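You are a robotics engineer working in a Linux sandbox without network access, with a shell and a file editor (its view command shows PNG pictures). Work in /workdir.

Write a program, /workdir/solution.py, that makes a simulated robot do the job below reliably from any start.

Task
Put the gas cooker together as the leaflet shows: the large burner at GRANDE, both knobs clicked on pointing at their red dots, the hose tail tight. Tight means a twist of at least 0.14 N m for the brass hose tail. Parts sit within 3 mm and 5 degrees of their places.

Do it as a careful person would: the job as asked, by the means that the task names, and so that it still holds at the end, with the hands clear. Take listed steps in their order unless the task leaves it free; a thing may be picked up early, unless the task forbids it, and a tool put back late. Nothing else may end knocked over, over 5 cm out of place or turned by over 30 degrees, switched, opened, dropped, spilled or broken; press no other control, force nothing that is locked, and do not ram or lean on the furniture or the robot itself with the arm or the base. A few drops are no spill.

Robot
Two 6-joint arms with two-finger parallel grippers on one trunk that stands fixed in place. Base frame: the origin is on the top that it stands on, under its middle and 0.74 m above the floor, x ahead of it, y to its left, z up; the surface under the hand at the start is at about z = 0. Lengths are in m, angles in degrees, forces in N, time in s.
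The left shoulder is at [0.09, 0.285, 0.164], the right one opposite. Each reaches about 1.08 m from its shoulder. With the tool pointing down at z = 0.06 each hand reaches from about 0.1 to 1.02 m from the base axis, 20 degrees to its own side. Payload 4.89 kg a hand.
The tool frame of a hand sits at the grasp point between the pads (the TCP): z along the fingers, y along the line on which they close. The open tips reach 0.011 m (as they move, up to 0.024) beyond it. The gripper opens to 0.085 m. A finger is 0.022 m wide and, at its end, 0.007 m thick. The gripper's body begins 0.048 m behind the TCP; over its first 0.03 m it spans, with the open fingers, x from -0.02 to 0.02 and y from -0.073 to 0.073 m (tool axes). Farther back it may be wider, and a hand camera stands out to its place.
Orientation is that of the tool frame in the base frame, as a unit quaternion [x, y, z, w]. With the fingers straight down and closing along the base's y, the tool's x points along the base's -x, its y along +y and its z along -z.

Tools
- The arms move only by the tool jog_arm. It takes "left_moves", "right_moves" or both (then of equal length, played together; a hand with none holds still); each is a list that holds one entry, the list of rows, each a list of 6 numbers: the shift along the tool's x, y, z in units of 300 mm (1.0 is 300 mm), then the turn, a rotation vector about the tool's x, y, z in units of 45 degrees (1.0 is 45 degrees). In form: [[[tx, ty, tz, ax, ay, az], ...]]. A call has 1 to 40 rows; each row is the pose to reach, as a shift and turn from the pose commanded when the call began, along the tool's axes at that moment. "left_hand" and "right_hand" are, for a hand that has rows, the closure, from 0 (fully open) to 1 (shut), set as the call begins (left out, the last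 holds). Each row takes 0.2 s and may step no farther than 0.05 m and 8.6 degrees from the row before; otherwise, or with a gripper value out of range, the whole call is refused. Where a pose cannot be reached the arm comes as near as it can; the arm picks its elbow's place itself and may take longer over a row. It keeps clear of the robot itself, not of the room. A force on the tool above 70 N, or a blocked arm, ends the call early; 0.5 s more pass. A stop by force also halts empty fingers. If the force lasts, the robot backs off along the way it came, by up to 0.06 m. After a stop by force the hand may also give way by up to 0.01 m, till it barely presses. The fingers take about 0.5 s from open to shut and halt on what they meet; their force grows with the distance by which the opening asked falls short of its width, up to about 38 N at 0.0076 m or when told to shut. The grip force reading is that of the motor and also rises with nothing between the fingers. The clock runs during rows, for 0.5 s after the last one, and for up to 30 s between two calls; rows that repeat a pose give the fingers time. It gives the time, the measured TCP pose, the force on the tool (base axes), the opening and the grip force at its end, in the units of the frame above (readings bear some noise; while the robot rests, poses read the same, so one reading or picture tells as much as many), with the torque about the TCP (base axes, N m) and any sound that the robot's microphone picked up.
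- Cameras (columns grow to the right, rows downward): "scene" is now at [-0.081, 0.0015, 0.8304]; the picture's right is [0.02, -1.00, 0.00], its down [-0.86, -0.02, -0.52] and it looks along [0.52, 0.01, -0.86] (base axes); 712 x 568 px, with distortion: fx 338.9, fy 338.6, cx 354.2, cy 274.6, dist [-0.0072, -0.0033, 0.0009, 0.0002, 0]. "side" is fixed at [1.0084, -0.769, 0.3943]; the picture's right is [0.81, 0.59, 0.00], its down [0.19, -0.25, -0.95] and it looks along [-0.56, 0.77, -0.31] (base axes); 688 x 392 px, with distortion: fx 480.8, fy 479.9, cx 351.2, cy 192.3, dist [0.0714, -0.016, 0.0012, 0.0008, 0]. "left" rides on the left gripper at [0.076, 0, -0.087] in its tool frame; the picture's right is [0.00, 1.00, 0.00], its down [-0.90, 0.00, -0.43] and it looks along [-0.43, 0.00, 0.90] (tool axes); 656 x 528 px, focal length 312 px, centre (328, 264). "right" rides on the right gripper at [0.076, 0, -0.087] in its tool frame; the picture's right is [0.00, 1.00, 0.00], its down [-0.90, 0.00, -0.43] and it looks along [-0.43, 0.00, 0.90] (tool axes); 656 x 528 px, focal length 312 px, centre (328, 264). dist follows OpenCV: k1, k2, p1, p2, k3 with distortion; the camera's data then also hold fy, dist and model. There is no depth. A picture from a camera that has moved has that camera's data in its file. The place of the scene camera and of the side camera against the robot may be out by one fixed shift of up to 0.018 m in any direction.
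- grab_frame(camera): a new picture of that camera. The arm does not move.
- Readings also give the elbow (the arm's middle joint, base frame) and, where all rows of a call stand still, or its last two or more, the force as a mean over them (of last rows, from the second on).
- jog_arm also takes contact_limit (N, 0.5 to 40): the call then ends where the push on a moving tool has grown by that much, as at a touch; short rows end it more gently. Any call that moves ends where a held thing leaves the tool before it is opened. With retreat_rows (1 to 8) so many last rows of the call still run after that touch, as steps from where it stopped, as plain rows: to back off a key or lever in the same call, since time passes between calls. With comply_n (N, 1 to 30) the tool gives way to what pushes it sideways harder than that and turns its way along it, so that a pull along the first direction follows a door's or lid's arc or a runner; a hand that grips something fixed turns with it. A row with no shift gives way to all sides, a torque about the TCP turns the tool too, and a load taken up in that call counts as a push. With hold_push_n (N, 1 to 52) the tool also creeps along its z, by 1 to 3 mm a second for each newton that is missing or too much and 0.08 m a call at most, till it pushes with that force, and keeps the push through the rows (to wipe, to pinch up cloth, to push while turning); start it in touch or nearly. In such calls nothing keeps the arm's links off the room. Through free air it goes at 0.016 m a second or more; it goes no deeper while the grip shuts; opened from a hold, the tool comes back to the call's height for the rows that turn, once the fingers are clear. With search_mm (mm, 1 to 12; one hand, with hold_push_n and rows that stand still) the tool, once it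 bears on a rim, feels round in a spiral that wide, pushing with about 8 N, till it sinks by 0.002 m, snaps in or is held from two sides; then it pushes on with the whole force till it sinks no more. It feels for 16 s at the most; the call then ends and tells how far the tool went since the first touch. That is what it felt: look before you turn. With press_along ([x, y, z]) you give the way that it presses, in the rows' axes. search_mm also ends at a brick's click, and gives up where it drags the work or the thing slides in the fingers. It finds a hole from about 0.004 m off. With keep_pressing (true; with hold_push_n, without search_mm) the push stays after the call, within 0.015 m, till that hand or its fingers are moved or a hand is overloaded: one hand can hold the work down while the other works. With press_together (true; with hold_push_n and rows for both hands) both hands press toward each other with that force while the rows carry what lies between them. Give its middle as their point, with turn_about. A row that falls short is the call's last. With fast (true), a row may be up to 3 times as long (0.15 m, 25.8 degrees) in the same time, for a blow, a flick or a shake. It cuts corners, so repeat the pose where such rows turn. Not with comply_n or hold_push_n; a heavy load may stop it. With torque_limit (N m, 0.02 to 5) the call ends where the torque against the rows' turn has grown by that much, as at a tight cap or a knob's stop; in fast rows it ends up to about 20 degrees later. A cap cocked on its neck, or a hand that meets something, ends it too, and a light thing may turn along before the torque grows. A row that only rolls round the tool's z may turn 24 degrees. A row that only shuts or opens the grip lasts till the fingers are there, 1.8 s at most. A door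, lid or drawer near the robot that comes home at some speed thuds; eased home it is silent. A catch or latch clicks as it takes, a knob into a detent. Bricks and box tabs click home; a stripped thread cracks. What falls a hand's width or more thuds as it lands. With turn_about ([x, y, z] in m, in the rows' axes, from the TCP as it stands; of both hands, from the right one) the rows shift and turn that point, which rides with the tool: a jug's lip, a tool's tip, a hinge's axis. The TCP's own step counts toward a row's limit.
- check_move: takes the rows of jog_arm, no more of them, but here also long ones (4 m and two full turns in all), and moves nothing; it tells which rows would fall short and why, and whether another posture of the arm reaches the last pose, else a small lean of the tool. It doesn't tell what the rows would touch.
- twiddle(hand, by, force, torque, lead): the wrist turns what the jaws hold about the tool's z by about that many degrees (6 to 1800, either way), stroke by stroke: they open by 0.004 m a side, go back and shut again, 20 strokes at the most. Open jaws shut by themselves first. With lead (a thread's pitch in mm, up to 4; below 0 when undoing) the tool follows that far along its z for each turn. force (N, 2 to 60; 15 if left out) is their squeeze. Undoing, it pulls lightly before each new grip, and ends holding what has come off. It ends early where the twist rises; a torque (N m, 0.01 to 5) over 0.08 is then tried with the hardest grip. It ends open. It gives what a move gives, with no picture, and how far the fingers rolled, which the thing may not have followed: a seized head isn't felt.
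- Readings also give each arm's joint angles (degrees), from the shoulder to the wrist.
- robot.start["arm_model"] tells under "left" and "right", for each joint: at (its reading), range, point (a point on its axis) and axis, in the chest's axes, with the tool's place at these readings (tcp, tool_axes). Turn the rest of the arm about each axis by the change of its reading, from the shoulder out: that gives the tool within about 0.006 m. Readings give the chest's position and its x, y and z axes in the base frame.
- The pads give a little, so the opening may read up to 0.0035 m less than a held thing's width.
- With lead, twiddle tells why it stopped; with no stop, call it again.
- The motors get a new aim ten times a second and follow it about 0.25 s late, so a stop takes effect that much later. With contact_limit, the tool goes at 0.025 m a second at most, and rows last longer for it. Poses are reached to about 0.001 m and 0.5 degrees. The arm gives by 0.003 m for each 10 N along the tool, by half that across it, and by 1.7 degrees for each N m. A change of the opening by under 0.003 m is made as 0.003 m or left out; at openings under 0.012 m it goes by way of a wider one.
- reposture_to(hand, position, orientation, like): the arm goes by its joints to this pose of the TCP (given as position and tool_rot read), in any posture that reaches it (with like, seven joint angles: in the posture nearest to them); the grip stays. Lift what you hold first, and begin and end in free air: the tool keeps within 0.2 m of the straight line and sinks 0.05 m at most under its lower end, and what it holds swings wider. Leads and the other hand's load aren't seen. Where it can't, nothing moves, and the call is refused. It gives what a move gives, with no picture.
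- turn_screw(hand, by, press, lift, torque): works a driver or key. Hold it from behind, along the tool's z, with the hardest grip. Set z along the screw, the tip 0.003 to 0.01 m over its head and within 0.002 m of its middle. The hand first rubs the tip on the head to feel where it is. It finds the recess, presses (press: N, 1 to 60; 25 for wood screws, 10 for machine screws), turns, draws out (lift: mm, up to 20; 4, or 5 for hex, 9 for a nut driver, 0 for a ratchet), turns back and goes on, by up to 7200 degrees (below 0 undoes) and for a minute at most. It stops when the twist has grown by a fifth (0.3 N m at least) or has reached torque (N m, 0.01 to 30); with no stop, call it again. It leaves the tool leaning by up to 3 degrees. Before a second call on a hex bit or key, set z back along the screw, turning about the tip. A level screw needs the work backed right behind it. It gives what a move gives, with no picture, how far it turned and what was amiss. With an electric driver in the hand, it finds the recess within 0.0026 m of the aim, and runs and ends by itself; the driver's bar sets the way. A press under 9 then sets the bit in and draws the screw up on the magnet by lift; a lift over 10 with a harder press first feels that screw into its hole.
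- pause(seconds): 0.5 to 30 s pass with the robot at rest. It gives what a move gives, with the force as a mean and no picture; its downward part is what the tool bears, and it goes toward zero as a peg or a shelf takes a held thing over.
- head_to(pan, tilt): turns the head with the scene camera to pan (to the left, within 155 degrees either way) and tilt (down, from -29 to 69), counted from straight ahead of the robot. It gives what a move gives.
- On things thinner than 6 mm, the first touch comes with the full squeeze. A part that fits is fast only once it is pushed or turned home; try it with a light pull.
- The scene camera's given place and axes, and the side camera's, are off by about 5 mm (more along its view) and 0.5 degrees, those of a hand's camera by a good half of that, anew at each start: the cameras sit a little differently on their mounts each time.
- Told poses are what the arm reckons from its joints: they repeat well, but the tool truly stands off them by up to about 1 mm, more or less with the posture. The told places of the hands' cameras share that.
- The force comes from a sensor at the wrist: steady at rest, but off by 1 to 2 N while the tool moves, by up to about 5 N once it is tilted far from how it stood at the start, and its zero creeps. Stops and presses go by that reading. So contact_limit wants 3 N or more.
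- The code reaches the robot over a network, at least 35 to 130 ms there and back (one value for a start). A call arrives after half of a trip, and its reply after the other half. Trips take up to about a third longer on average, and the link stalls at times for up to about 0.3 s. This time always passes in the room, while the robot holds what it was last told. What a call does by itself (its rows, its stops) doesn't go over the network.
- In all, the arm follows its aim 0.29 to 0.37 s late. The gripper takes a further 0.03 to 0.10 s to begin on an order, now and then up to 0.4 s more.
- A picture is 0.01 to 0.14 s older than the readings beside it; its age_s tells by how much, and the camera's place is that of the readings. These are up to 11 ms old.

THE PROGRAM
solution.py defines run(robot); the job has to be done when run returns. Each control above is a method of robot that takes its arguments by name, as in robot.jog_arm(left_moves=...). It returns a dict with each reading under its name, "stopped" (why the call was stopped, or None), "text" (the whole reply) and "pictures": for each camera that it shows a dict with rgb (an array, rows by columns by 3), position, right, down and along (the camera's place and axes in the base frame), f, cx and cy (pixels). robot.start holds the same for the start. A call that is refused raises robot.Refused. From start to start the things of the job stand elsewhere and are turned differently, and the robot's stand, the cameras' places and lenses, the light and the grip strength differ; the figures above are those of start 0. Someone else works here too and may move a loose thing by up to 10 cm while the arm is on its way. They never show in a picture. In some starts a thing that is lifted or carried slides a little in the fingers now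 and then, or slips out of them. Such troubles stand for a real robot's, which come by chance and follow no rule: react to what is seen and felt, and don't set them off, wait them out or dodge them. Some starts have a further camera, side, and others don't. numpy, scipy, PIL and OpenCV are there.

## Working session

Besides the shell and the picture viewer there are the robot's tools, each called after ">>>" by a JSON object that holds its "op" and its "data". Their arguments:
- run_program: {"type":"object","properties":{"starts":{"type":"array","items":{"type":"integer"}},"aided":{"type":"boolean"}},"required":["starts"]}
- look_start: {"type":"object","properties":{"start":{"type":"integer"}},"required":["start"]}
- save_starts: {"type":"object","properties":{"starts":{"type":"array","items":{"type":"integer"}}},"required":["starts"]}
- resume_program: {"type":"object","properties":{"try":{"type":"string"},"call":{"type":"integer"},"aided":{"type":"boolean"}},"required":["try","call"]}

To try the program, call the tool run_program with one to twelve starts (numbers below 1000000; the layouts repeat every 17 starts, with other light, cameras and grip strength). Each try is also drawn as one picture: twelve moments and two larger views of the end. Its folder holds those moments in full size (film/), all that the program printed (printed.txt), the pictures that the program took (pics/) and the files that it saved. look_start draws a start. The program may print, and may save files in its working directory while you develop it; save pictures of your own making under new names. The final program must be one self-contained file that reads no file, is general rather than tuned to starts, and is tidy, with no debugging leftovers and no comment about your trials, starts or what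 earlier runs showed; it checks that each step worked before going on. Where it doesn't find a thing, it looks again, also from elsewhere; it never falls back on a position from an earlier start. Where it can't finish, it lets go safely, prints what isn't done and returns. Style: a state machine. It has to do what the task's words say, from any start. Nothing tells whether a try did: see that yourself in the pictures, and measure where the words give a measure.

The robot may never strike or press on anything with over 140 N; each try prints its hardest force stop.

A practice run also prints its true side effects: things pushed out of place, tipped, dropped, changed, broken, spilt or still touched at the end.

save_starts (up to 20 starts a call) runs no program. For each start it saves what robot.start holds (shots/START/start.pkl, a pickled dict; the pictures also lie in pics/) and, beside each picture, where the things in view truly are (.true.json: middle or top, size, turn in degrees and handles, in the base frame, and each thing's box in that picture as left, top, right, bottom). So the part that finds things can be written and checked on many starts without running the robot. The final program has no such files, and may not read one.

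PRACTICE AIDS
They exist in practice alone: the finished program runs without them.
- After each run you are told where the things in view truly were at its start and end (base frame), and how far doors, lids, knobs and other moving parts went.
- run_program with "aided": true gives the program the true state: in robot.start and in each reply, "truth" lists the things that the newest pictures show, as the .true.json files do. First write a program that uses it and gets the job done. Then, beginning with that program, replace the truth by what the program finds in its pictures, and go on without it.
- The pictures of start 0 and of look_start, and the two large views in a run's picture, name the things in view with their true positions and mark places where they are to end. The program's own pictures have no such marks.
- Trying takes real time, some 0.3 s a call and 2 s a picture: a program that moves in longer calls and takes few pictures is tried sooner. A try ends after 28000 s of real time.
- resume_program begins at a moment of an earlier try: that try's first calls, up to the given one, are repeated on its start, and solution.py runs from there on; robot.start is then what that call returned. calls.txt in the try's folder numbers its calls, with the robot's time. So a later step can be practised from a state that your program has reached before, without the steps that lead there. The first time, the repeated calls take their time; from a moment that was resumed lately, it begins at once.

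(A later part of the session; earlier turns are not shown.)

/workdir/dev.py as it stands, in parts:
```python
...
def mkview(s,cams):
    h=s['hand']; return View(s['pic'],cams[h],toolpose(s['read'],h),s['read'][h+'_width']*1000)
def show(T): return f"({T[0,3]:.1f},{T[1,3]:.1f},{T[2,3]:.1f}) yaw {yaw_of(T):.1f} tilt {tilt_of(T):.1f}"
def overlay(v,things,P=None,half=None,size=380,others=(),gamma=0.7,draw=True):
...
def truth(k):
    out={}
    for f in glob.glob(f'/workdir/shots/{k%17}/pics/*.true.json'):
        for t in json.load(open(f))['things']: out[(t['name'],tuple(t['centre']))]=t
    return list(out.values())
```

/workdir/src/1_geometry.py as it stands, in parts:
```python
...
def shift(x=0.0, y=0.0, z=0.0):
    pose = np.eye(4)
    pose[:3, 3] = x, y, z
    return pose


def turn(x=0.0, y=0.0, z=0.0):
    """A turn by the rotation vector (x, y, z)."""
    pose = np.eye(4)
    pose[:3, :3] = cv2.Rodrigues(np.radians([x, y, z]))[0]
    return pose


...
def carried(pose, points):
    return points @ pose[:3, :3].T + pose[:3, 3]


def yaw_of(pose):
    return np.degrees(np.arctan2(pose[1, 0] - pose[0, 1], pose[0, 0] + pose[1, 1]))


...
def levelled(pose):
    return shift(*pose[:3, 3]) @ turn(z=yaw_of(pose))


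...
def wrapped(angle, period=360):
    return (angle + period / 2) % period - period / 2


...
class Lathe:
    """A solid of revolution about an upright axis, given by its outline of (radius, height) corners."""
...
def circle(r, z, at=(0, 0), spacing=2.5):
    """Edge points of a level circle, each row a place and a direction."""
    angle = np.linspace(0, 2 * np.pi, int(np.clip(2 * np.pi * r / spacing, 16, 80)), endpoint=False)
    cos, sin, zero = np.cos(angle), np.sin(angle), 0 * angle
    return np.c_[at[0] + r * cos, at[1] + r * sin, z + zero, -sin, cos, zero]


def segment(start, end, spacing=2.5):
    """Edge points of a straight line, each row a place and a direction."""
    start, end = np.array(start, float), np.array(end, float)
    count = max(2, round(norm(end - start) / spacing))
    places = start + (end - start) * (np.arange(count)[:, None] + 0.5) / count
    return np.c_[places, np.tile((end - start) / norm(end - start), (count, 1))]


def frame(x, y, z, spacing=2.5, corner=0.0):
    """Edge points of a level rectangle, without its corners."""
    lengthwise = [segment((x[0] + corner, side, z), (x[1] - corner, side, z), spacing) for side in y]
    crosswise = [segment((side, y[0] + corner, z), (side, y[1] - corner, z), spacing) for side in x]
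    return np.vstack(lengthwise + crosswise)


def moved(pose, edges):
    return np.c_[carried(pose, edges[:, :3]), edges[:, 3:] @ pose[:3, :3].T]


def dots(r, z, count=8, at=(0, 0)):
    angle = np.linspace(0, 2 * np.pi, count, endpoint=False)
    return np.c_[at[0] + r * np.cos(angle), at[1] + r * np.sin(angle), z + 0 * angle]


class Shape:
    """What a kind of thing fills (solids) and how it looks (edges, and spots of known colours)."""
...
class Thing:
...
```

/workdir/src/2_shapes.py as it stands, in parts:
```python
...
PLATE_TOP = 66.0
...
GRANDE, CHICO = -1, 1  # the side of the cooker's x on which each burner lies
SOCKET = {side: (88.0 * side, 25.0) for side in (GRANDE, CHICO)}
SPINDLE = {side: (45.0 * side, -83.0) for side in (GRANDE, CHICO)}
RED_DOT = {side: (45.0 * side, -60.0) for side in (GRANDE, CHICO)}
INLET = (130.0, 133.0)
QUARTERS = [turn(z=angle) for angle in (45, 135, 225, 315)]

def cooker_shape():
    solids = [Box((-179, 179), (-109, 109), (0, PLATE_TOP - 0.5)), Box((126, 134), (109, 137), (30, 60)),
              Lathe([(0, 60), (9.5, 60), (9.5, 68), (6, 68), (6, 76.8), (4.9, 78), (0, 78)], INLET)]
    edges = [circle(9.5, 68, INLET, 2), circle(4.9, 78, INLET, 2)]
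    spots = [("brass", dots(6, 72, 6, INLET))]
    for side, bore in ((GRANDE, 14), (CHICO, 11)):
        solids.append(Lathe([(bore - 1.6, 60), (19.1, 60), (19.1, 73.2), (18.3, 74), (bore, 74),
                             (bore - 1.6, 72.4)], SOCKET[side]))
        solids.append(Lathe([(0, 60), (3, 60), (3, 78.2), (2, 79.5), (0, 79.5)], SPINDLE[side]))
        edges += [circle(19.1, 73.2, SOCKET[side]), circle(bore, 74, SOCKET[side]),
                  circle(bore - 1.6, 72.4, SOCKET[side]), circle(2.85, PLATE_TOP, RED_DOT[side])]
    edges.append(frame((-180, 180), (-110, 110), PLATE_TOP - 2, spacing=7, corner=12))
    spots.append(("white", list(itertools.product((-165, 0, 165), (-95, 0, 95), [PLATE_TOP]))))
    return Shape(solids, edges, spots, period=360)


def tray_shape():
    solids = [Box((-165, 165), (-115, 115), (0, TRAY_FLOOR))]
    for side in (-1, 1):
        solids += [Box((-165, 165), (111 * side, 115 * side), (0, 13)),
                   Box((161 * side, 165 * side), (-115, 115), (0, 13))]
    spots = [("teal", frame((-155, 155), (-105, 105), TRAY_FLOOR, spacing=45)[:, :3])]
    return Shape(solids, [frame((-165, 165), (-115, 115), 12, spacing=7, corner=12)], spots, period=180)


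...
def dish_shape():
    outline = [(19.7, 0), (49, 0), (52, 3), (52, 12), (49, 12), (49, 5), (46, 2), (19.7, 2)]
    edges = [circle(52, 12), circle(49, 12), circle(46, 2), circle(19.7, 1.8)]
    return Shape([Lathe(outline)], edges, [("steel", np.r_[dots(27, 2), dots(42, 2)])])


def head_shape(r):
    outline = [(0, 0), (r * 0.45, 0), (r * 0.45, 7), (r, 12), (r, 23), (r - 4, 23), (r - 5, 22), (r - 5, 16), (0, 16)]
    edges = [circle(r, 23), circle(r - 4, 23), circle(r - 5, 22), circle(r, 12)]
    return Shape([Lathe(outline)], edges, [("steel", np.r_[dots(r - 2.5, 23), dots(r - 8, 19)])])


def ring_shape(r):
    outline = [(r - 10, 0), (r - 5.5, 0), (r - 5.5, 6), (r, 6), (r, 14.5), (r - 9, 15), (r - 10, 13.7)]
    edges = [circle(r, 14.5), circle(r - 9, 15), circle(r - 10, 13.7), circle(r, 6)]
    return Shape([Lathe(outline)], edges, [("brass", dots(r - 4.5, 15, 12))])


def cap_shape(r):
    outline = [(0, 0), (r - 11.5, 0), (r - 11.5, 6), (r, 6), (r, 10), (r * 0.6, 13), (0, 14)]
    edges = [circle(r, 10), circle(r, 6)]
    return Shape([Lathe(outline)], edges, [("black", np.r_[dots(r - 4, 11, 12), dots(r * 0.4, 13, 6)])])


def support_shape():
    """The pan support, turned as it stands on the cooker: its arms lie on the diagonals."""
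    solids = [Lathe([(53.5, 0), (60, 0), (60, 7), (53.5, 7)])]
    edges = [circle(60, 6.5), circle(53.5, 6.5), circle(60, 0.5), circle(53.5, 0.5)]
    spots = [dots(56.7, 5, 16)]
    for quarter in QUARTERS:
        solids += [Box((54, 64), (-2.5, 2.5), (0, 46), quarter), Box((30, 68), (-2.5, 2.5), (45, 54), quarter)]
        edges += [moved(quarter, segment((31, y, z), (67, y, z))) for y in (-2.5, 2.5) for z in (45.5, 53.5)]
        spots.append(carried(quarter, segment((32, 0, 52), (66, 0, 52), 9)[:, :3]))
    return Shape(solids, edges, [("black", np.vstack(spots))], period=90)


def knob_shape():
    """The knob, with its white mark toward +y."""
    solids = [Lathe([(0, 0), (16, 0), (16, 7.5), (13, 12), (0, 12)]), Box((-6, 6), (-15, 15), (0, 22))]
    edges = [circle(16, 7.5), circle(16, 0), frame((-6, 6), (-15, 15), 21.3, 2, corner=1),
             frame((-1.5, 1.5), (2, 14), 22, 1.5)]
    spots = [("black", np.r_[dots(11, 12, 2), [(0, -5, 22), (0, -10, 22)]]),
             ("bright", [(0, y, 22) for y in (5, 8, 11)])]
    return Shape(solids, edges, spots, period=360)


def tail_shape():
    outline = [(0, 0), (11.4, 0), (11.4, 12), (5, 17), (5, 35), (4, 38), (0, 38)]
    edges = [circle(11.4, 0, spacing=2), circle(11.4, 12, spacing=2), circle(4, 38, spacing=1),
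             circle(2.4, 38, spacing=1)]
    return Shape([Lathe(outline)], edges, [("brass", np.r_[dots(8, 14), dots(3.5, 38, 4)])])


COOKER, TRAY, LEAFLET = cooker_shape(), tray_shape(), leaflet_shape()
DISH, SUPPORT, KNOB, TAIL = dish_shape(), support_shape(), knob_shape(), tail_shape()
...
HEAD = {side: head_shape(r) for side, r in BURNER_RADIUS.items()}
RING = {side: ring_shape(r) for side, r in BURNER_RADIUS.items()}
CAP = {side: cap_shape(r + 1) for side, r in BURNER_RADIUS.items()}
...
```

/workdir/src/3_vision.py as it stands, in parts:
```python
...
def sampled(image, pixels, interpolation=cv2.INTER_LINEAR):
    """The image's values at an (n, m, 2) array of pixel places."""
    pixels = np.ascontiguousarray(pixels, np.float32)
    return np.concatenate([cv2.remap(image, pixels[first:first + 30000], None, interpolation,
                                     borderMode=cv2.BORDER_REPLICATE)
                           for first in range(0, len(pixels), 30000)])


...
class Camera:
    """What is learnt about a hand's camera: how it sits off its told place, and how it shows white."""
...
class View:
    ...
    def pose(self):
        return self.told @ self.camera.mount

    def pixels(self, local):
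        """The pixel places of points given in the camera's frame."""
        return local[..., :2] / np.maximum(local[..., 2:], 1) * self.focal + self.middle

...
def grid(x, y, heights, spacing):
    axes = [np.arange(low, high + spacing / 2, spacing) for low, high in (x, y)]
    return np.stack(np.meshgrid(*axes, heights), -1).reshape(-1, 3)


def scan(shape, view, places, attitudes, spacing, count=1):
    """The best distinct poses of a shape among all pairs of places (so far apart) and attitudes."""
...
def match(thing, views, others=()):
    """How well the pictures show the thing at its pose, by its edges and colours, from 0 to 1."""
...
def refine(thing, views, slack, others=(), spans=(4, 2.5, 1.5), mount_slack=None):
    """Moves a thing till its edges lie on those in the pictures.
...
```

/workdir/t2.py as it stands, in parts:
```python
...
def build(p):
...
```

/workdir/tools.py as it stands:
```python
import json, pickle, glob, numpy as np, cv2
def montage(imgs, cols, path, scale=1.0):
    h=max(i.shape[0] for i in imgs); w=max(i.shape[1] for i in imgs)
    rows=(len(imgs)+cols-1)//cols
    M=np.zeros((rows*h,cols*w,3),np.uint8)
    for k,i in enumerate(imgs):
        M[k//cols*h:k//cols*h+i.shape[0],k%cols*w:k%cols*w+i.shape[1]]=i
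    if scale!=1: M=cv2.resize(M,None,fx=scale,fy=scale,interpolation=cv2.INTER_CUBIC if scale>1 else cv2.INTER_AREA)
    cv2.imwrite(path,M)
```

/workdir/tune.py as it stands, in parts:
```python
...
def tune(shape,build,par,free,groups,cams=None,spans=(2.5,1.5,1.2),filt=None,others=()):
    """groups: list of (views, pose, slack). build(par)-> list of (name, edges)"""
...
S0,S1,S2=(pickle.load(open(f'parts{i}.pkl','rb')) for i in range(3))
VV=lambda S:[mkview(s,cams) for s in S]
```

View /workdir/view/a.png

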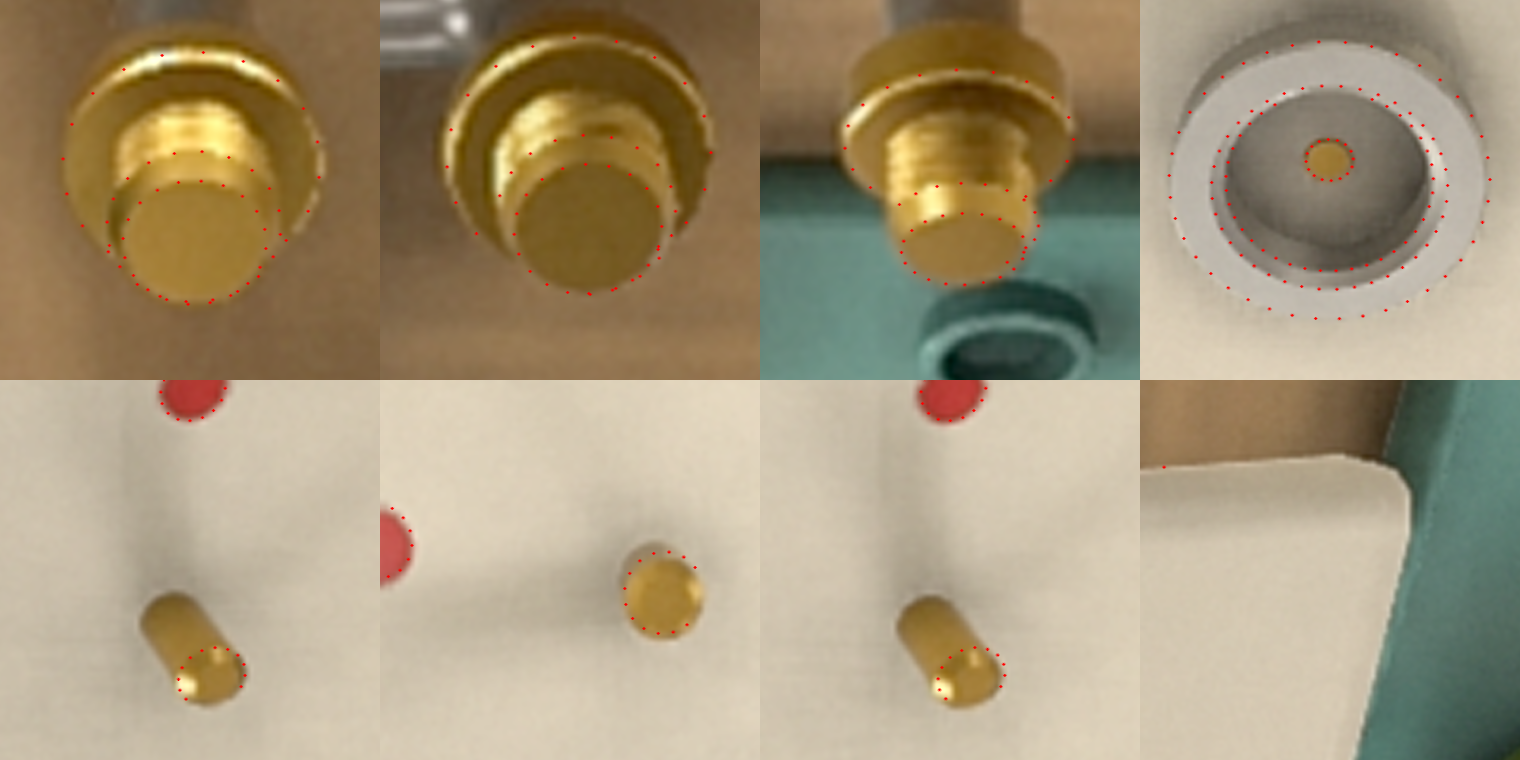

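```bash
cd /workdir && cp mount1.pkl mount0.pkl && python3 - <<'E'
import re
s=open('src/2_shapes.py').read()
s=s.replace("88.0 * side, 25.0","88.0 * side, 26.0").replace("-83.0)","-82.0)").replace("-60.0) for","-59.1) for").replace("INLET = (130.0, 133.0)","INLET = (130.0, 134.0)")
a=s.index("def cooker_shape"); b=s.index("def tray_shape")
s=s[:a]+'''def cooker_shape():
    solids = [Box((-180, 180), (-110, 110), (0, 59.5)), Box((-174, 174), (-104, 104), (0, PLATE_TOP)),
              Box((125, 135), (110, 139), (30, 60)),
              Lathe([(0, 60), (9.5, 60), (9.5, 67.4), (6, 68), (6, 76), (4.9, 78), (0, 78)], INLET)]
    edges = [circle(9.45, 67.4, INLET, 1.5), circle(6, 76, INLET, 1.5), circle(4.9, 78, INLET, 1.5),
             frame((-180, 180), (-110, 110), 59.7, spacing=7, corner=14)]
    for side, bore in ((GRANDE, 13.95), (CHICO, 10.95)):
        solids.append(Lathe([(bore - 1.55, 60), (19, 60), (19, 73.2), (18.3, 74), (bore, 74),
                             (bore - 1.55, 72.3)], SOCKET[side]))
        solids.append(Lathe([(0, 60), (3, 60), (3, 77.9), (2, 79.3), (0, 79.3)], SPINDLE[side]))
        edges += [circle(19, 73.2, SOCKET[side]), circle(bore, 74, SOCKET[side]),
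                  circle(bore - 1.55, 72.3, SOCKET[side]), circle(2.93, 66.4, SOCKET[side]),
                  circle(2.86, 66.2, RED_DOT[side]), circle(2.94, 77.9, SPINDLE[side])]
    spots = [("white", list(itertools.product((-165, 0, 165), (-95, 0, 95), [PLATE_TOP]))),
             ("brass", dots(6.5, 68, 6, INLET))]
    return Shape(solids, edges, spots, period=360)


'''+s[b:]
open('src/2_shapes.py','w').write(s)
E
cat > t3.py <<'E'
from tune import *
import sys
flat=[3,3,.001,.001,.001,.001]; flaty=[3,3,.001,.001,.001,3]; held=[2,1,2,2,4,.001]
ims=[]
def circles(names): return lambda p:[(n,circle(p[n+'r'],p[n+'z'],spacing=1)) for n in names]
def go(name,shape,build,par,groups,fixed=(),showv=(0,1),spans=(3,2,1.5,1.2)):
    print('---',name); G=[]
    for V,T,sl in groups:
        t=Thing(shape,T); refine(t,V,sl,spans=(8,5,3,2)); G.append((V,t.pose,sl))
    p,poses=tune(shape,build,par,[k for k in par if k not in fixed],G,spans=spans)
    sh=Shape(shape.solids,[e for _,e in build(p)]); A=[(v,T) for (V,_,_),T in zip(G,poses) for v in V]
    for i in showv: ims.append(overlay(A[i][0],[Thing(sh,A[i][1])]))
def below(v,z): return shift(*(v.pose[:3,3]+v.pose[:3,2]*(z-v.pose[2,3])/v.pose[2,2])[:2],0)
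def inhand(v,dz): return levelled(shift(*v.tool[:2,3],v.tool[2,3]-dz))
V=VV(S2[12:16]); T=below(V[0],18); 
c=scan(CAP[1],V[0],grid((T[0,3]-30,T[0,3]+30),(T[1,3]-30,T[1,3]+30),[0],1),[np.eye(4)],1)[0]
go('capS',CAP[1],circles('ab'),dict(ar=21,az=10,br=21,bz=6),[(V,c,flat)],showv=(0,2))
V=VV(S0[31:33]); g=V[0].tool[2,3]-4
go('tail',TAIL,circles('abcd'),dict(ar=11.4,az=0,br=11.4,bz=12,cr=4,cz=38,dr=2.4,dz=38),[(VV(S2[0:4]),shift(627,278,4),flat),(VV(S2[25:27]),shift(627,278,4),flat)],showv=(0,2,5))
def knob(p): return [('a',circle(p['ar'],p['az'],spacing=1)),('b',circle(p['br'],p['bz'],spacing=1)),('bar',frame((-p['w'],p['w']),(-p['l'],p['l']),p['z'],1,corner=1.5)),('mark',frame((-p['mw'],p['mw']),(p['m0'],p['m1']),p['mz'],1))]
go('knob',KNOB,knob,dict(ar=16,az=7.5,br=16,bz=0,w=6,l=15,z=21.3,mw=1.5,m0=2,m1=14,mz=22),[(VV(S1[12:16]+S0[15:16]),shift(615,-266,4)@turn(z=73),flaty)],showv=(0,2,4))
def sup(p):
    B=[(n,circle(p[n+'r'],p[n+'z'])) for n in 'abcd']
    for q in QUARTERS:
        B+=[(n,moved(q,segment((33,y*p['w'],p[n]),(65,y*p['w'],p[n])))) for y in(-1,1) for n in('z0','z1')]
        B+=[(n,moved(q,segment((p[n],-1.5,p['z1']),(p[n],1.5,p['z1']),1))) for n in('r0','r1')]
        B+=[(n,moved(q,segment((p[n],y*p['w'],10),(p[n],y*p['w'],42),4))) for n in('p0','p1') for y in(-1,1)]
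    return B
go('support',SUPPORT,sup,dict(ar=60,az=6.5,br=53.5,bz=6.5,cr=60,cz=.5,dr=53.5,dz=.5,w=2.5,z0=45.5,z1=53.5,r0=30,r1=68,p0=54,p1=64),[(VV(S1[16:20]+S0[25:26]),shift(422,-401,4)@turn(z=3),flaty)],showv=(0,4))
go('head',HEAD[-1],circles('abcd'),dict(ar=27,az=23,br=23,bz=23,cr=22,cz=22,dr=27,dz=12),[(VV(S1[4:8]+S0[0:2]),shift(535,-276,5.2),flat)],showv=(5,))
go('ring',RING[-1],circles('abcd'),dict(ar=27,az=14.5,br=18,bz=15,cr=17,cz=13.7,dr=27,dz=6),[(VV(S1[8:12]+S0[5:7]),shift(453,-280,4.3),flat)],showv=(5,))
go('dish',DISH,circles('abcd'),dict(ar=52,az=12,br=49,bz=12,cr=46,cz=2,dr=19.7,dz=1.8),[(VV(S1[0:4]+S0[20:21]),shift(573,-389,4),flat)],showv=())
montage(ims,4,'view/a.png')
E
python3 t3.py
```

```text
--- capS
{'ar': 20.98, 'az': 12.28, 'br': 20.95, 'bz': 5.75}
a:n320 w0.96 e0.22; b:n115 w0.95 e0.17;
['(494.2,480.8,0.0) yaw -0.0 tilt 0.0'] []
--- tailTraceback (most recent call last):
  File "/workdir/t3.py", line 19, in <module>
    go('tail',TAIL,circles('abcd'),dict(ar=11.4,az=0,br=11.4,bz=12,cr=4,cz=38,dr=2.4,dz=38),[(VV(S2[0:4]),shift(627,278,4),flat),(VV(S2[25:27]),shift(627,278,4),flat)],showv=(0,2,5))
    ~~^^^^^^^^^^^^^^^^^^^^^^^^^^^^^^^^^^^^^^^^^^^^^^^^^^^^^^^^^^^^^^^^^^^^^^^^^^^^^^^^^^^^^^^^^^^^^^^^^^^^^^^^^^^^^^^^^^^^^^^^^^^^^^^^^^^^^^^^^^^^^^^^^^^^^^^^^^^^^^^^^^^^^^^^^^^^^^^^
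  File "/workdir/t3.py", line 10, in go
    p,poses=tune(shape,build,par,[k for k in par if k not in fixed],G,spans=spans)
            ~~~~^^^^^^^^^^^^^^^^^^^^^^^^^^^^^^^^^^^^^^^^^^^^^^^^^^^^^^^^^^^^^^^^^^
  File "/workdir/tune.py", line 23, in tune
    r=least_squares(res,x,loss='cauchy',f_scale=0.5,diff_step=None,x_scale='jac',jac=lambda x:np.transpose([(res(x+1e-2*u)-res(x-1e-2*u))/2e-2 for u in np.eye(len(x))]),max_nfev=12); x=r.x
    return func(*args, **kwargs)
    result = trf(vector_fun.fun, vector_fun.jac, x0, f0, J0, lb, ub, ftol, xtol,
                 gtol, max_nfev, x_scale, loss_function, tr_solver,
                 tr_options.copy(), verbose, callback=callback_wrapped)
    return trf_no_bounds(
        fun, jac, x0, f0, J0, ftol, xtol, gtol, max_nfev, x_scale,
        loss_function, tr_solver, tr_options, verbose, callback=callback)
    f_new = fun(x_new)
    self._update_fun()
    ~~~~~~~~~~~~~~~~^^
    self.f = self.fun_wrapped(xp_copy(self.x))
             ~~~~~~~~~~~~~~~~^^^^^^^^^^^^^^^^^
    return np.atleast_1d(self.fun(x))
                         ~~~~~~~~^^^
    return self.f(x, *self.args, **self.kwargs)
           ~~~~~~^^^^^^^^^^^^^^^^^^^^^^^^^^^^^^
  File "/workdir/tune.py", line 22, in res
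    return np.r_[np.concatenate([((v.pixels(carried(inv(v.pose)@poses[gi],E[ok,:3]))-f)*nn).sum(1)*np.sqrt(w) for gi,v,ok,f,nn,w in obs]),x[:n]*0.1,x[n:]*0.5]
                                                                          ~^^^^^^^
IndexError: boolean index did not match indexed array along axis 0; size of axis is 182 but size of corresponding boolean axis is 183
```

View /workdir/view/a.png

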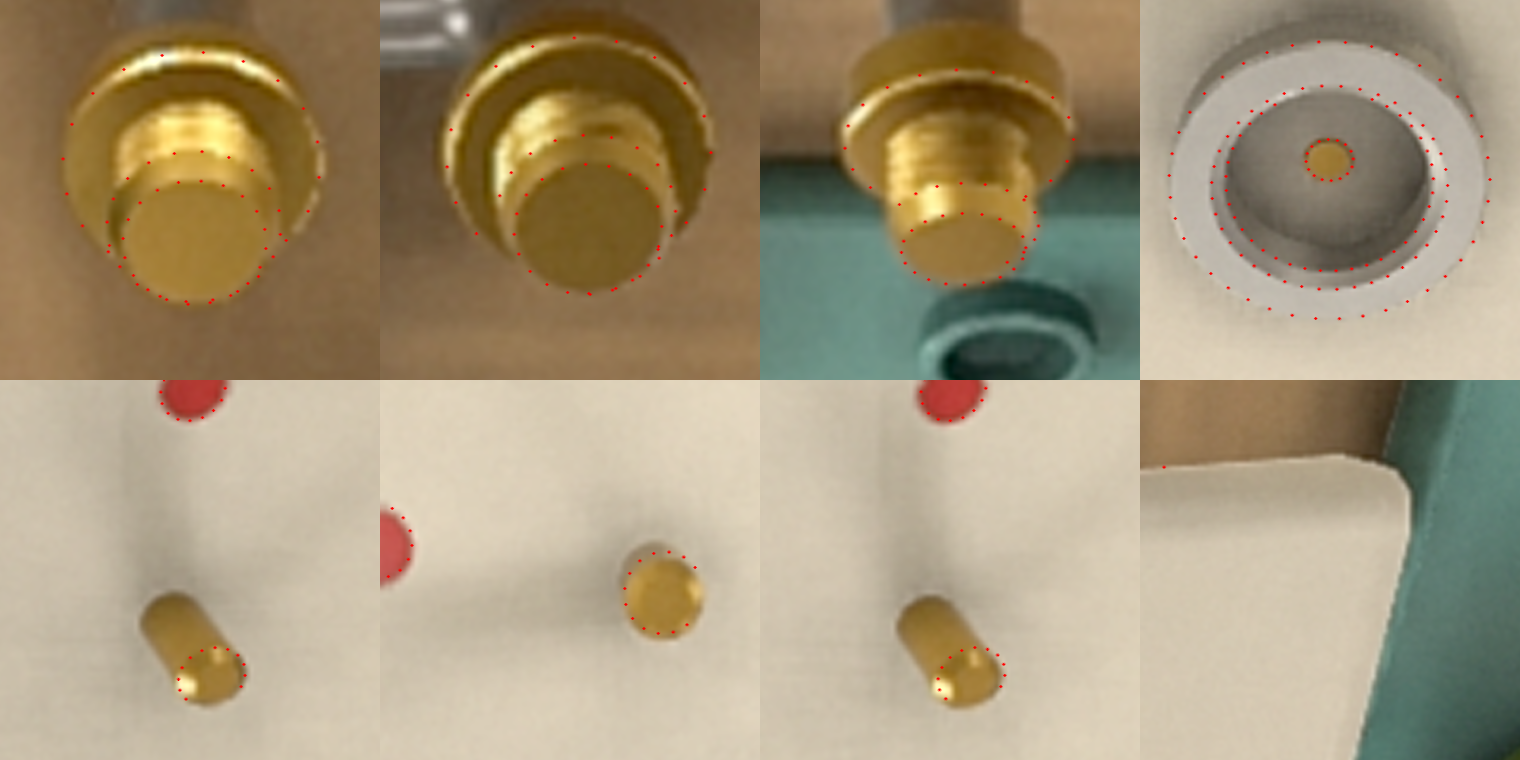

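```bash
cd /workdir && sed -i "s/spacing=1))/spacing=.01))/g; s/circle(p\[n+'r'\],p\[n+'z'\]))/circle(p[n+'r'],p[n+'z'],spacing=.01))/" t3.py && python3 - <<'E'
s=open('/workdir/t3.py').read()
s=s.replace("def circles(names)","""def frame(x,y,z,sp,corner=0):
    f=lambda a,b,n:np.c_[np.linspace(a,b,n),np.tile(np.subtract(b,a)/norm(np.subtract(b,a)),(n,1))]
    return np.vstack([f((x[0]+corner+.3,s,z),(x[1]-corner-.3,s,z),4) for s in y]+[f((s,y[0]+corner+.5,z),(s,y[1]-corner-.5,z),12) for s in x])
def circles(names)""")
open('/workdir/t3.py','w').write(s)
E
python3 t3.py 2>&1 | cut -c1-260 | tail -40
```

```text
--- capS
{'ar': 20.98, 'az': 12.28, 'br': 20.95, 'bz': 5.75}
a:n320 w0.96 e0.22; b:n115 w0.95 e0.17;
['(494.2,480.8,0.0) yaw -0.0 tilt 0.0'] []
--- tail
{'ar': 11.41, 'az': -0.1, 'br': 11.19, 'bz': 12.44, 'cr': 4.06, 'cz': 37.42, 'dr': 2.43, 'dz': 37.59}
a:n207 w0.84 e0.28; b:n403 w0.90 e0.28; c:n480 w0.92 e0.13; d:n480 w0.95 e0.16;
['(627.2,278.0,4.0) yaw 0.0 tilt 0.0', '(627.3,277.8,4.0) yaw 0.0 tilt 0.0'] []
--- knob
{'ar': 15.97, 'az': 7.05, 'br': 15.84, 'bz': 0.34, 'w': 5.93, 'l': 15.06, 'z': 20.93, 'mw': 1.5, 'm0': 2.73, 'm1': 14.59, 'mz': 22.07}
a:n271 w0.90 e0.18; b:n154 w0.98 e0.14; bar:n132 w0.82 e0.20; mark:n160 w1.00 e0.15;
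['(614.7,-266.0,4.0) yaw 72.9 tilt 0.0'] []
--- support
{'ar': 59.47, 'az': 6.94, 'br': 53.55, 'bz': 6.64, 'cr': 59.9, 'cz': -0.87, 'dr': 53.42, 'dz': 2.0, 'w': 2.47, 'z0': 45.19, 'z1': 52.73, 'r0': 30.96, 'r1': 69.98, 'p0': 55.18, 'p1': 63.39}
a:n336 w0.96 e0.24; b:n364 w0.96 e0.33; c:n55 w0.82 e0.28; d:n333 w0.98 e0.19; z1:n501 w0.75 e0.20; z0:n312 w0.86 e0.20; r0:n60 w0.44 e0.41; r1:n51 w0.93 e0.19; p0:n156 w0.67 e0.47; p1:n154 w0.96 e0.33;
['(421.7,-400.5,4.0) yaw 3.1 tilt 0.0'] []
--- head
{'ar': 27.05, 'az': 22.87, 'br': 22.95, 'bz': 22.8, 'cr': 21.87, 'cz': 21.77, 'dr': 26.93, 'dz': 11.66}
a:n469 w1.00 e0.16; b:n480 w0.93 e0.17; c:n480 w0.96 e0.16; d:n175 w0.83 e0.16;
['(535.0,-275.4,5.2) yaw 0.0 tilt 0.0'] []
--- ring
{'ar': 26.98, 'az': 13.87, 'br': 18.08, 'bz': 14.7, 'cr': 16.85, 'cz': 13.18, 'dr': 26.94, 'dz': 5.93}
a:n469 w0.95 e0.44; b:n480 w0.85 e0.38; c:n456 w0.92 e0.25; d:n174 w0.81 e0.35;
['(453.3,-279.6,4.3) yaw 0.0 tilt 0.0'] []
--- dish
{'ar': 52.07, 'az': 11.77, 'br': 48.92, 'bz': 11.76, 'cr': 45.83, 'cz': 1.88, 'dr': 19.68, 'dz': 1.7}
a:n378 w0.99 e0.19; b:n378 w0.92 e0.18; c:n333 w0.85 e0.23; d:n389 w0.97 e0.16;
['(573.3,-388.4,4.0) yaw 0.0 tilt 0.0'] []
```

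View /workdir/view/a.png

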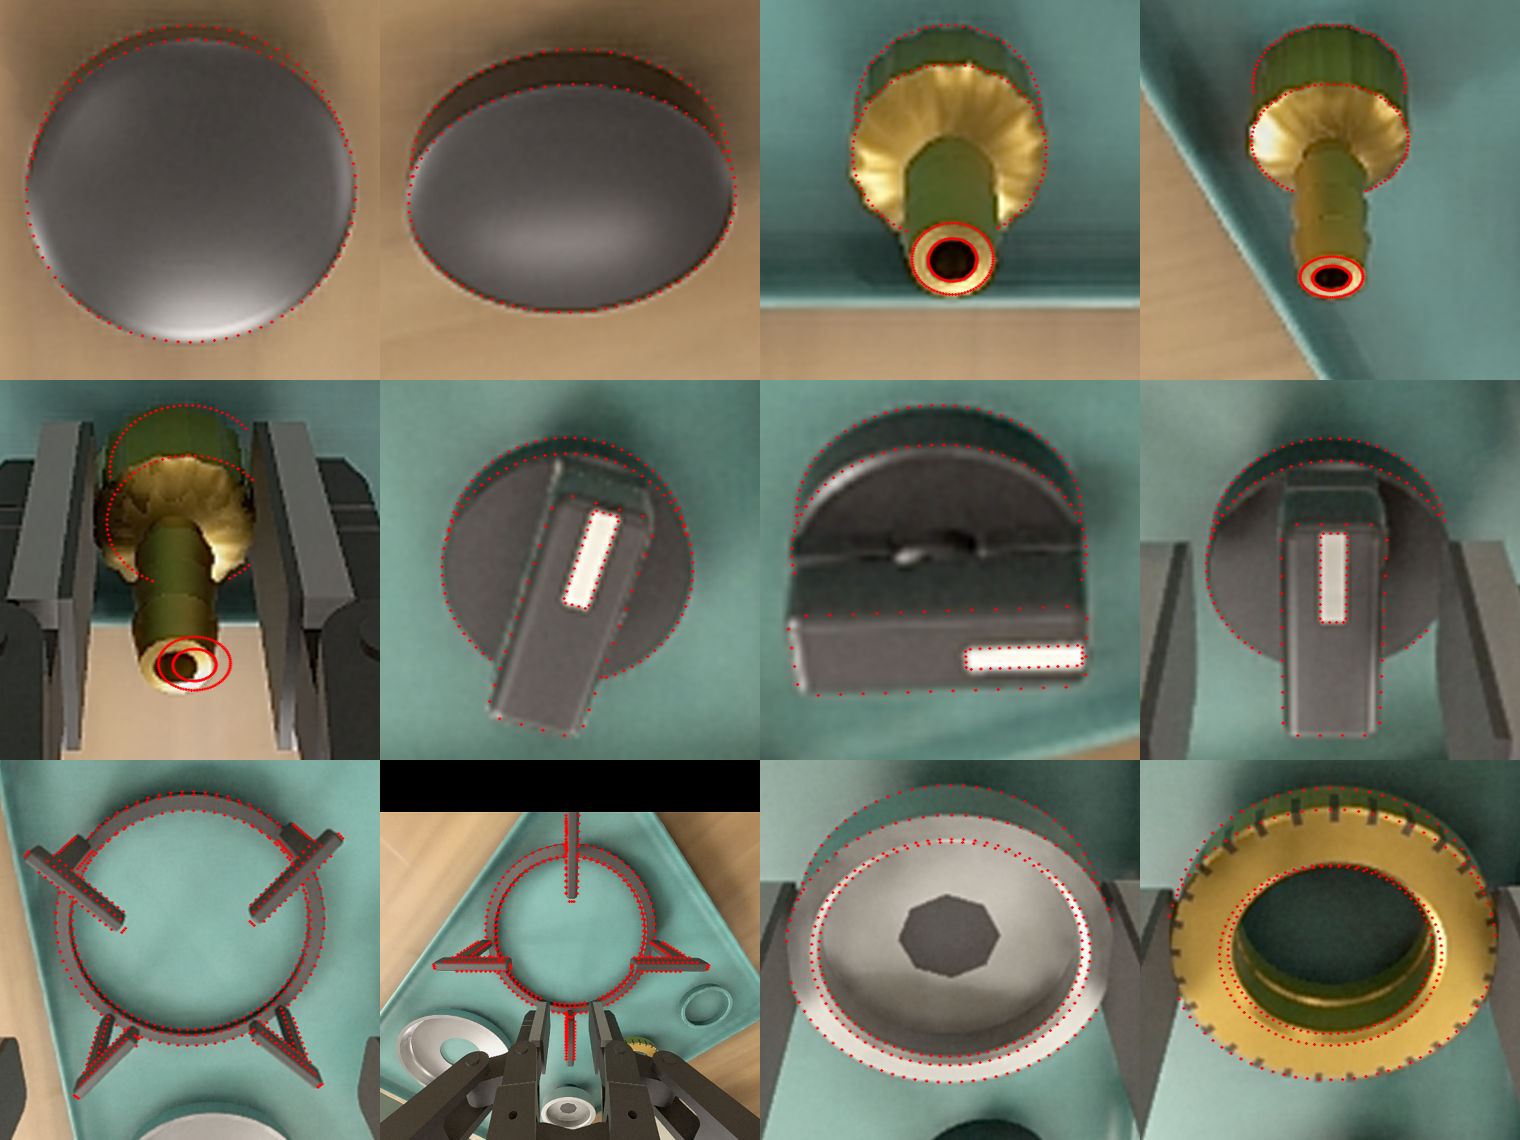

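```bash
cd /workdir && python3 - <<'E'
s=open('src/2_shapes.py').read()
def rep(a,b):
    global s
    assert a in s,a
    s=s.replace(a,b)
rep("circle(52, 12), circle(49, 12), circle(46, 2), circle(19.7, 1.8)","circle(52.05, 11.9), circle(48.95, 11.9), circle(45.85, 2), circle(19.7, 1.8)")
rep("circle(r - 5, 22), circle(r, 12)","circle(r - 5.1, 21.9), circle(r, 11.8)")
rep("circle(r, 14.5), circle(r - 9, 15), circle(r - 10, 13.7), circle(r, 6)","circle(r, 14.2), circle(r - 9, 15), circle(r - 10.1, 13.6), circle(r, 6.1)")
rep("(r, 6), (r, 14.5), (r - 9, 15), (r - 10, 13.7)","(r, 6), (r, 14.2), (r - 1, 15), (r - 9, 15),\n               (r - 10.1, 13.6)")
rep("(r, 10), (r * 0.6, 13), (0, 14)","(r, 12.2), (r * 0.6, 13.4), (0, 14)")
rep("circle(r, 10), circle(r, 6)","circle(r, 12.25), circle(r, 5.85)")
rep("dots(r - 4, 11, 12), dots(r * 0.4, 13, 6)","dots(r - 4, 13, 12), dots(r * 0.4, 14, 6)")
rep("circle(60, 6.5), circle(53.5, 6.5), circle(60, 0.5), circle(53.5, 0.5)","circle(59.6, 6.8), circle(53.55, 6.6), circle(60, 0), circle(53.45, 1.5)")
rep("Box((54, 64), (-2.5, 2.5), (0, 46), quarter), Box((30, 68), (-2.5, 2.5), (45, 54), quarter)","Box((54, 63), (-2.5, 2.5), (0, 46), quarter), Box((30, 70), (-2.3, 2.3), (45, 53), quarter)")
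rep("segment((31, y, z), (67, y, z))) for y in (-2.5, 2.5) for z in (45.5, 53.5)","segment((32, y, z), (68, y, z))) for y in (-2.5, 2.5) for z in (45.2, 52.8)")
rep("dots(56.7, 5, 16)","dots(56.7, 7, 16)")
rep("segment((32, 0, 52), (66, 0, 52), 9)","segment((32, 0, 53), (68, 0, 53), 9)")
rep("Lathe([(0, 0), (16, 0), (16, 7.5), (13, 12), (0, 12)]), Box((-6, 6), (-15, 15), (0, 22))","Lathe([(0, 0), (16, 0), (16, 7), (7, 10), (0, 10)]), Box((-6, 6), (-15, 15), (0, 21))")
rep("circle(16, 7.5), circle(16, 0), frame((-6, 6), (-15, 15), 21.3, 2, corner=1)","circle(16, 7.05), circle(15.9, 0.3), frame((-5.95, 5.95), (-15, 15), 21, 2, corner=1.5)")
rep("(2, 14), 22, 1.5)","(2.7, 14.6), 22.05, 1.5)")
rep("dots(11, 12, 2)","dots(11, 9, 2)")
rep("(11.4, 12), (5, 17), (5, 35), (4, 38), (0, 38)","(11.3, 12.4), (4.5, 16), (4.8, 32), (4, 37.5), (0, 37.5)")
rep("circle(11.4, 12, spacing=2), circle(4, 38, spacing=1)","circle(11.2, 12.45, spacing=2), circle(4.05, 37.5, spacing=1)")
rep("circle(2.4, 38, spacing=1)","circle(2.43, 37.6, spacing=1)")
rep("dots(8, 14), dots(3.5, 38, 4)","dots(8, 14.5), dots(3.3, 37.5, 4)")
open('src/2_shapes.py','w').write(s)
E
cat > t4.py <<'E'
from dev import *
import sys
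KINDS={'dish':DISH,'pan support':SUPPORT,'knob':KNOB,'tail':TAIL,'large burner head':HEAD[-1],'small burner head':HEAD[1],'large brass':RING[-1],'small brass':RING[1],'large black':CAP[-1],'small black':CAP[1]}
def yaws(a,b,s): return [turn(z=y) for y in np.arange(a,b,s)]
ims=[]; tones={}
for k in range(12):
    S=pickle.load(open(f'runs/010_start{k}/shots.pkl','rb')); cams={h:Camera() for h in('left','right')}; V=[mkview(s,cams) for s in S]; t0=time.time()
    for v in (V[0],V[3]):
        c=sampled(v.image,v.pixels(carried(inv(v.pose),grid((400,600),(-200,200),[66],8)))[None])[0]
        v.camera.white=np.median(c[c[:,2]>=np.percentile(c[:,2],65)],0)
    v=V[0]; T=scan(COOKER,v,grid((350,680),(-280,280),[0],8),yaws(0,360,4),8)[0]; res=[]
    for f in(0,180):
        c=Thing(COOKER,T@turn(z=f)); refine(c,[v],[10,10,.01,.01,.01,3],spans=(10,6,3)); res.append((match(c,[v]),c))
    c=max(res,key=lambda r:r[0])[1]; tr=truth(k); tc=[t for t in tr if 'body' in t['name']][0]
    L=Thing(LEAFLET,scan(LEAFLET,v,grid((180,400),(-160,160),[0],6),yaws(-30,31,3),6)[0]); refine(L,[v],[10,10,.01,.01,.01,3],spans=(10,6,3))
    trays=[]
    for w in (V[1],V[4]):
        t=Thing(TRAY,scan(TRAY,w,grid((350,620),(w.pose[1,3]-250,w.pose[1,3]+250),[0],6),yaws(0,180,3),6)[0]); refine(t,[w],[10,10,.01,.01,.01,3],[c],spans=(8,5,3)); trays.append(t)
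    print(k,cams['right'].white,'cooker',[round(r[0],2) for r in res],(carried(c.pose,np.array([0,-17,0.]))[:2]-np.array(tc['centre'][:2])*1000),round(wrapped(yaw_of(c.pose)-tc['yaw']),1),'leaf',show(L.pose),round(match(L,[v]),2),[round(match(t,[w],[c]),2) for t,w in zip(trays,(V[1],V[4]))],round(time.time()-t0,1))
    ims.append(overlay(v,[c,L]+trays,carried(v.pose,np.array([0,-100,300.])),230,380,draw=True)); out=''
    for name,sh in KINDS.items():
        tt=[np.array(t['centre'])*1000 for t in tr if name in t['name']]; good=[];bad=[0]
        for w in (V[1],V[2],V[4],V[5]):
            x,y=w.pose[:2,3]; att=yaws(0,sh.period,{90:6,360:15}[sh.period]) if sh.period else [np.eye(4)]
            for T in scan(sh,w,grid((x-260,x+150),(y-260,y+260),[3],3),att,3,3):
                t=Thing(sh,T); refine(t,[w],[3,3,2,2,2,8 if sh.period else .01],[c,L],spans=(3,1.5)); m=match(t,[w],[c,L])
                d=[norm(p[:2]-t.pose[:2,3]) for p in tt]
                if d and min(d)<12: good.append((int(np.argmin(d)),m))
                else: bad.append(m)
        out+=f" {name[:1]+name.split()[-1][:4]} "+'/'.join(f"{max([m for j,m in good if j==i],default=0)*100:.0f}" for i in range(len(tt)))+f"|{max(bad)*100:.0f}"
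    print('   ',out,round(time.time()-t0,1))
montage(ims,4,'view/a.png')
E
python3 t4.py
```

```text
0 [212.02 195.24 165.4 ] cooker [np.float64(0.63), np.float64(0.14)] [29.54  1.85] 0.5 leaf (271.5,-40.8,0.0) yaw -5.3 tilt 0.0 0.98 [np.float64(0.78), np.float64(0.89)] 1.1
     ddish 88/76|21 psupp 63/68|6 kknob 68/72|31 ttail 41|19 lhead 81|46 shead 85|43 lbras 91|15 sbras 90|33 lblac 85|17 sblac 71|43 7.7
1 [233.69 210.98 179.7 ] cooker [np.float64(0.65), np.float64(0.14)] [30.3  -0.96] 0.5 leaf (269.9,-18.7,-0.0) yaw -2.5 tilt 0.0 0.96 [np.float64(0.69), np.float64(0.69)] 1.1
     ddish 95/85|27 psupp 67/71|8 kknob 62/72|28 ttail 41|24 lhead 81|34 shead 79|42 lbras 95|17 sbras 92|33 lblac 85|40 sblac 75|44 7.5
2 [221.92 195.6  174.18] cooker [np.float64(0.67), np.float64(0.14)] [30.72 -3.33] 0.5 leaf (301.1,80.0,-0.0) yaw -3.5 tilt 0.0 0.87 [np.float64(0.7), np.float64(0.84)] 1.1
     ddish 88/70|28 psupp 70/64|10 kknob 64/64|29 ttail 32|23 lhead 74|48 shead 80|46 lbras 93|14 sbras 95|34 lblac 84|21 sblac 69|45 7.8
3 [198.16 185.57 167.11] cooker [np.float64(0.65), np.float64(0.13)] [-34.97  -1.01] 0.1 leaf (290.9,-37.8,-0.0) yaw -1.3 tilt 0.0 0.69 [np.float64(0.61), np.float64(0.74)] 1.1
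     ddish 89/78|17 psupp 65/69|10 kknob 58/67|34 ttail 38|26 lhead 69|24 shead 81|42 lbras 95|13 sbras 95|33 lblac 82|20 sblac 72|41 7.9
4 [224.16 203.86 181.08] cooker [np.float64(0.67), np.float64(0.13)] [ -6.03 -37.71] 0.2 leaf (289.1,-124.9,0.0) yaw 0.6 tilt 0.0 0.86 [np.float64(0.76), np.float64(0.81)] 1.1
     ddish 69/89|35 psupp 65/68|8 kknob 63/73|33 ttail 35|28 lhead 83|34 shead 75|46 lbras 96|15 sbras 85|36 lblac 82|23 sblac 76|38 8.2
5 [236.   224.87 205.57] cooker [np.float64(0.6), np.float64(0.13)] [35.13 -4.44] -0.2 leaf (287.1,-29.0,-0.0) yaw -0.8 tilt 0.0 0.88 [np.float64(0.8), np.float64(0.72)] 1.2
     ddish 84/74|29 psupp 66/65|7 kknob 67/70|27 ttail 33|23 lhead 84|33 shead 83|50 lbras 91|14 sbras 90|30 lblac 69|25 sblac 84|30 8.2
6 [181.23 183.05 177.75] cooker [np.float64(0.65), np.float64(0.13)] [-2.21 29.67] -0.1 leaf (291.7,13.3,-0.0) yaw -1.8 tilt 0.0 0.94 [np.float64(0.73), np.float64(0.67)] 1.2
     ddish 90/82|32 psupp 65/68|18 kknob 61/71|32 ttail 41|35 lhead 75|31 shead 82|45 lbras 94|15 sbras 85|30 lblac 75|26 sblac 67|44 8.0
7 [189.59 169.51 151.53] cooker [np.float64(0.57), np.float64(0.13)] [33.87 -2.  ] 0.5 leaf (272.2,-41.5,0.0) yaw 2.8 tilt 0.0 0.97 [np.float64(0.69), np.float64(0.7)] 1.1
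     ddish 75/70|32 psupp 60/60|7 kknob 63/70|29 ttail 34|23 lhead 81|29 shead 81|37 lbras 91|14 sbras 90|32 lblac 67|23 sblac 74|35 7.9
8 [198.11 181.99 160.29] cooker [np.float64(0.67), np.float64(0.12)] [33.03 -1.54] 0.7 leaf (274.9,-46.7,0.0) yaw -1.6 tilt 0.0 0.97 [np.float64(0.72), np.float64(0.79)] 1.2
     ddish 87/67|21 psupp 66/59|7 kknob 64/70|30 ttail 31|26 lhead 81|40 shead 80|42 lbras 91|12 sbras 89|27 lblac 86|28 sblac 63|33 7.6
9 [255.   254.77 228.  ] cooker [np.float64(0.55), np.float64(0.14)] [32.38  2.28] -0.1 leaf (289.5,-7.5,-0.0) yaw -0.1 tilt 0.0 0.94 [np.float64(0.73), np.float64(0.78)] 1.1
     ddish 81/74|46 psupp 60/65|17 kknob 60/70|25 ttail 35|23 lhead 80|37 shead 82|52 lbras 94|14 sbras 90|31 lblac 70|24 sblac 82|25 7.6
10 [251.78 235.21 209.43] cooker [np.float64(0.49), np.float64(0.15)] [37.06  2.36] 0.4 leaf (296.1,-87.2,-0.0) yaw 3.1 tilt 0.0 0.83 [np.float64(0.71), np.float64(0.77)] 1.1
     ddish 75/77|26 psupp 67/62|7 kknob 59/72|26 ttail 33|31 lhead 73|36 shead 78|39 lbras 95|22 sbras 90|34 lblac 73|23 sblac 65|41 7.8
11 [210.55 200.27 182.47] cooker [np.float64(0.62), np.float64(0.13)] [30.14  0.96] -0.2 leaf (272.3,-6.2,-0.0) yaw -6.2 tilt 0.0 0.95 [np.float64(0.66), np.float64(0.86)] 1.1
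     ddish 87/79|45 psupp 63/71|7 kknob 59/66|27 ttail 39|30 lhead 68|35 shead 78|39 lbras 95|18 sbras 94|35 lblac 78|29 sblac 86|39 7.6
```

```bash
cd /workdir && cat > t5.py <<'E'
from dev import *
S=pickle.load(open('runs/010_start2/shots.pkl','rb')); cams={h:Camera(white=np.array([222,196,174.])) for h in('left','right')}; V=[mkview(s,cams) for s in S]
L=Thing(LEAFLET,shift(301,80,0)@turn(z=-3.5)); refine(L,[V[0]],[10,10,.01,.01,.01,3],spans=(10,6,3)); ims=[overlay(V[0],[L],np.array([230,100,100.]),200,500)]
for i in (2,3,5):
    M=Thing(LEAFLET,L.pose); refine(M,[V[i]],[10,10,.01,.01,.01,3],spans=(20,10,6,3)); print(show(M.pose))
ims.append(overlay(V[5],[M],np.array([230,260,50.]),130,500))
t=Thing(TRAY,shift(485,300,0)); refine(t,[V[4]],[10,10,.01,.01,.01,3],spans=(8,5,3)); print(show(t.pose)); ims.append(overlay(V[4],[t],None,None,500))
montage(ims,3,'view/a.png')
E
python3 t5.py
```

```text
(299.8,76.9,-0.0) yaw -3.5 tilt 0.0
(303.5,84.1,-0.0) yaw -3.7 tilt 0.0
(304.9,87.1,-0.0) yaw -3.9 tilt 0.0
(480.5,298.9,-0.0) yaw 0.1 tilt 0.0
```

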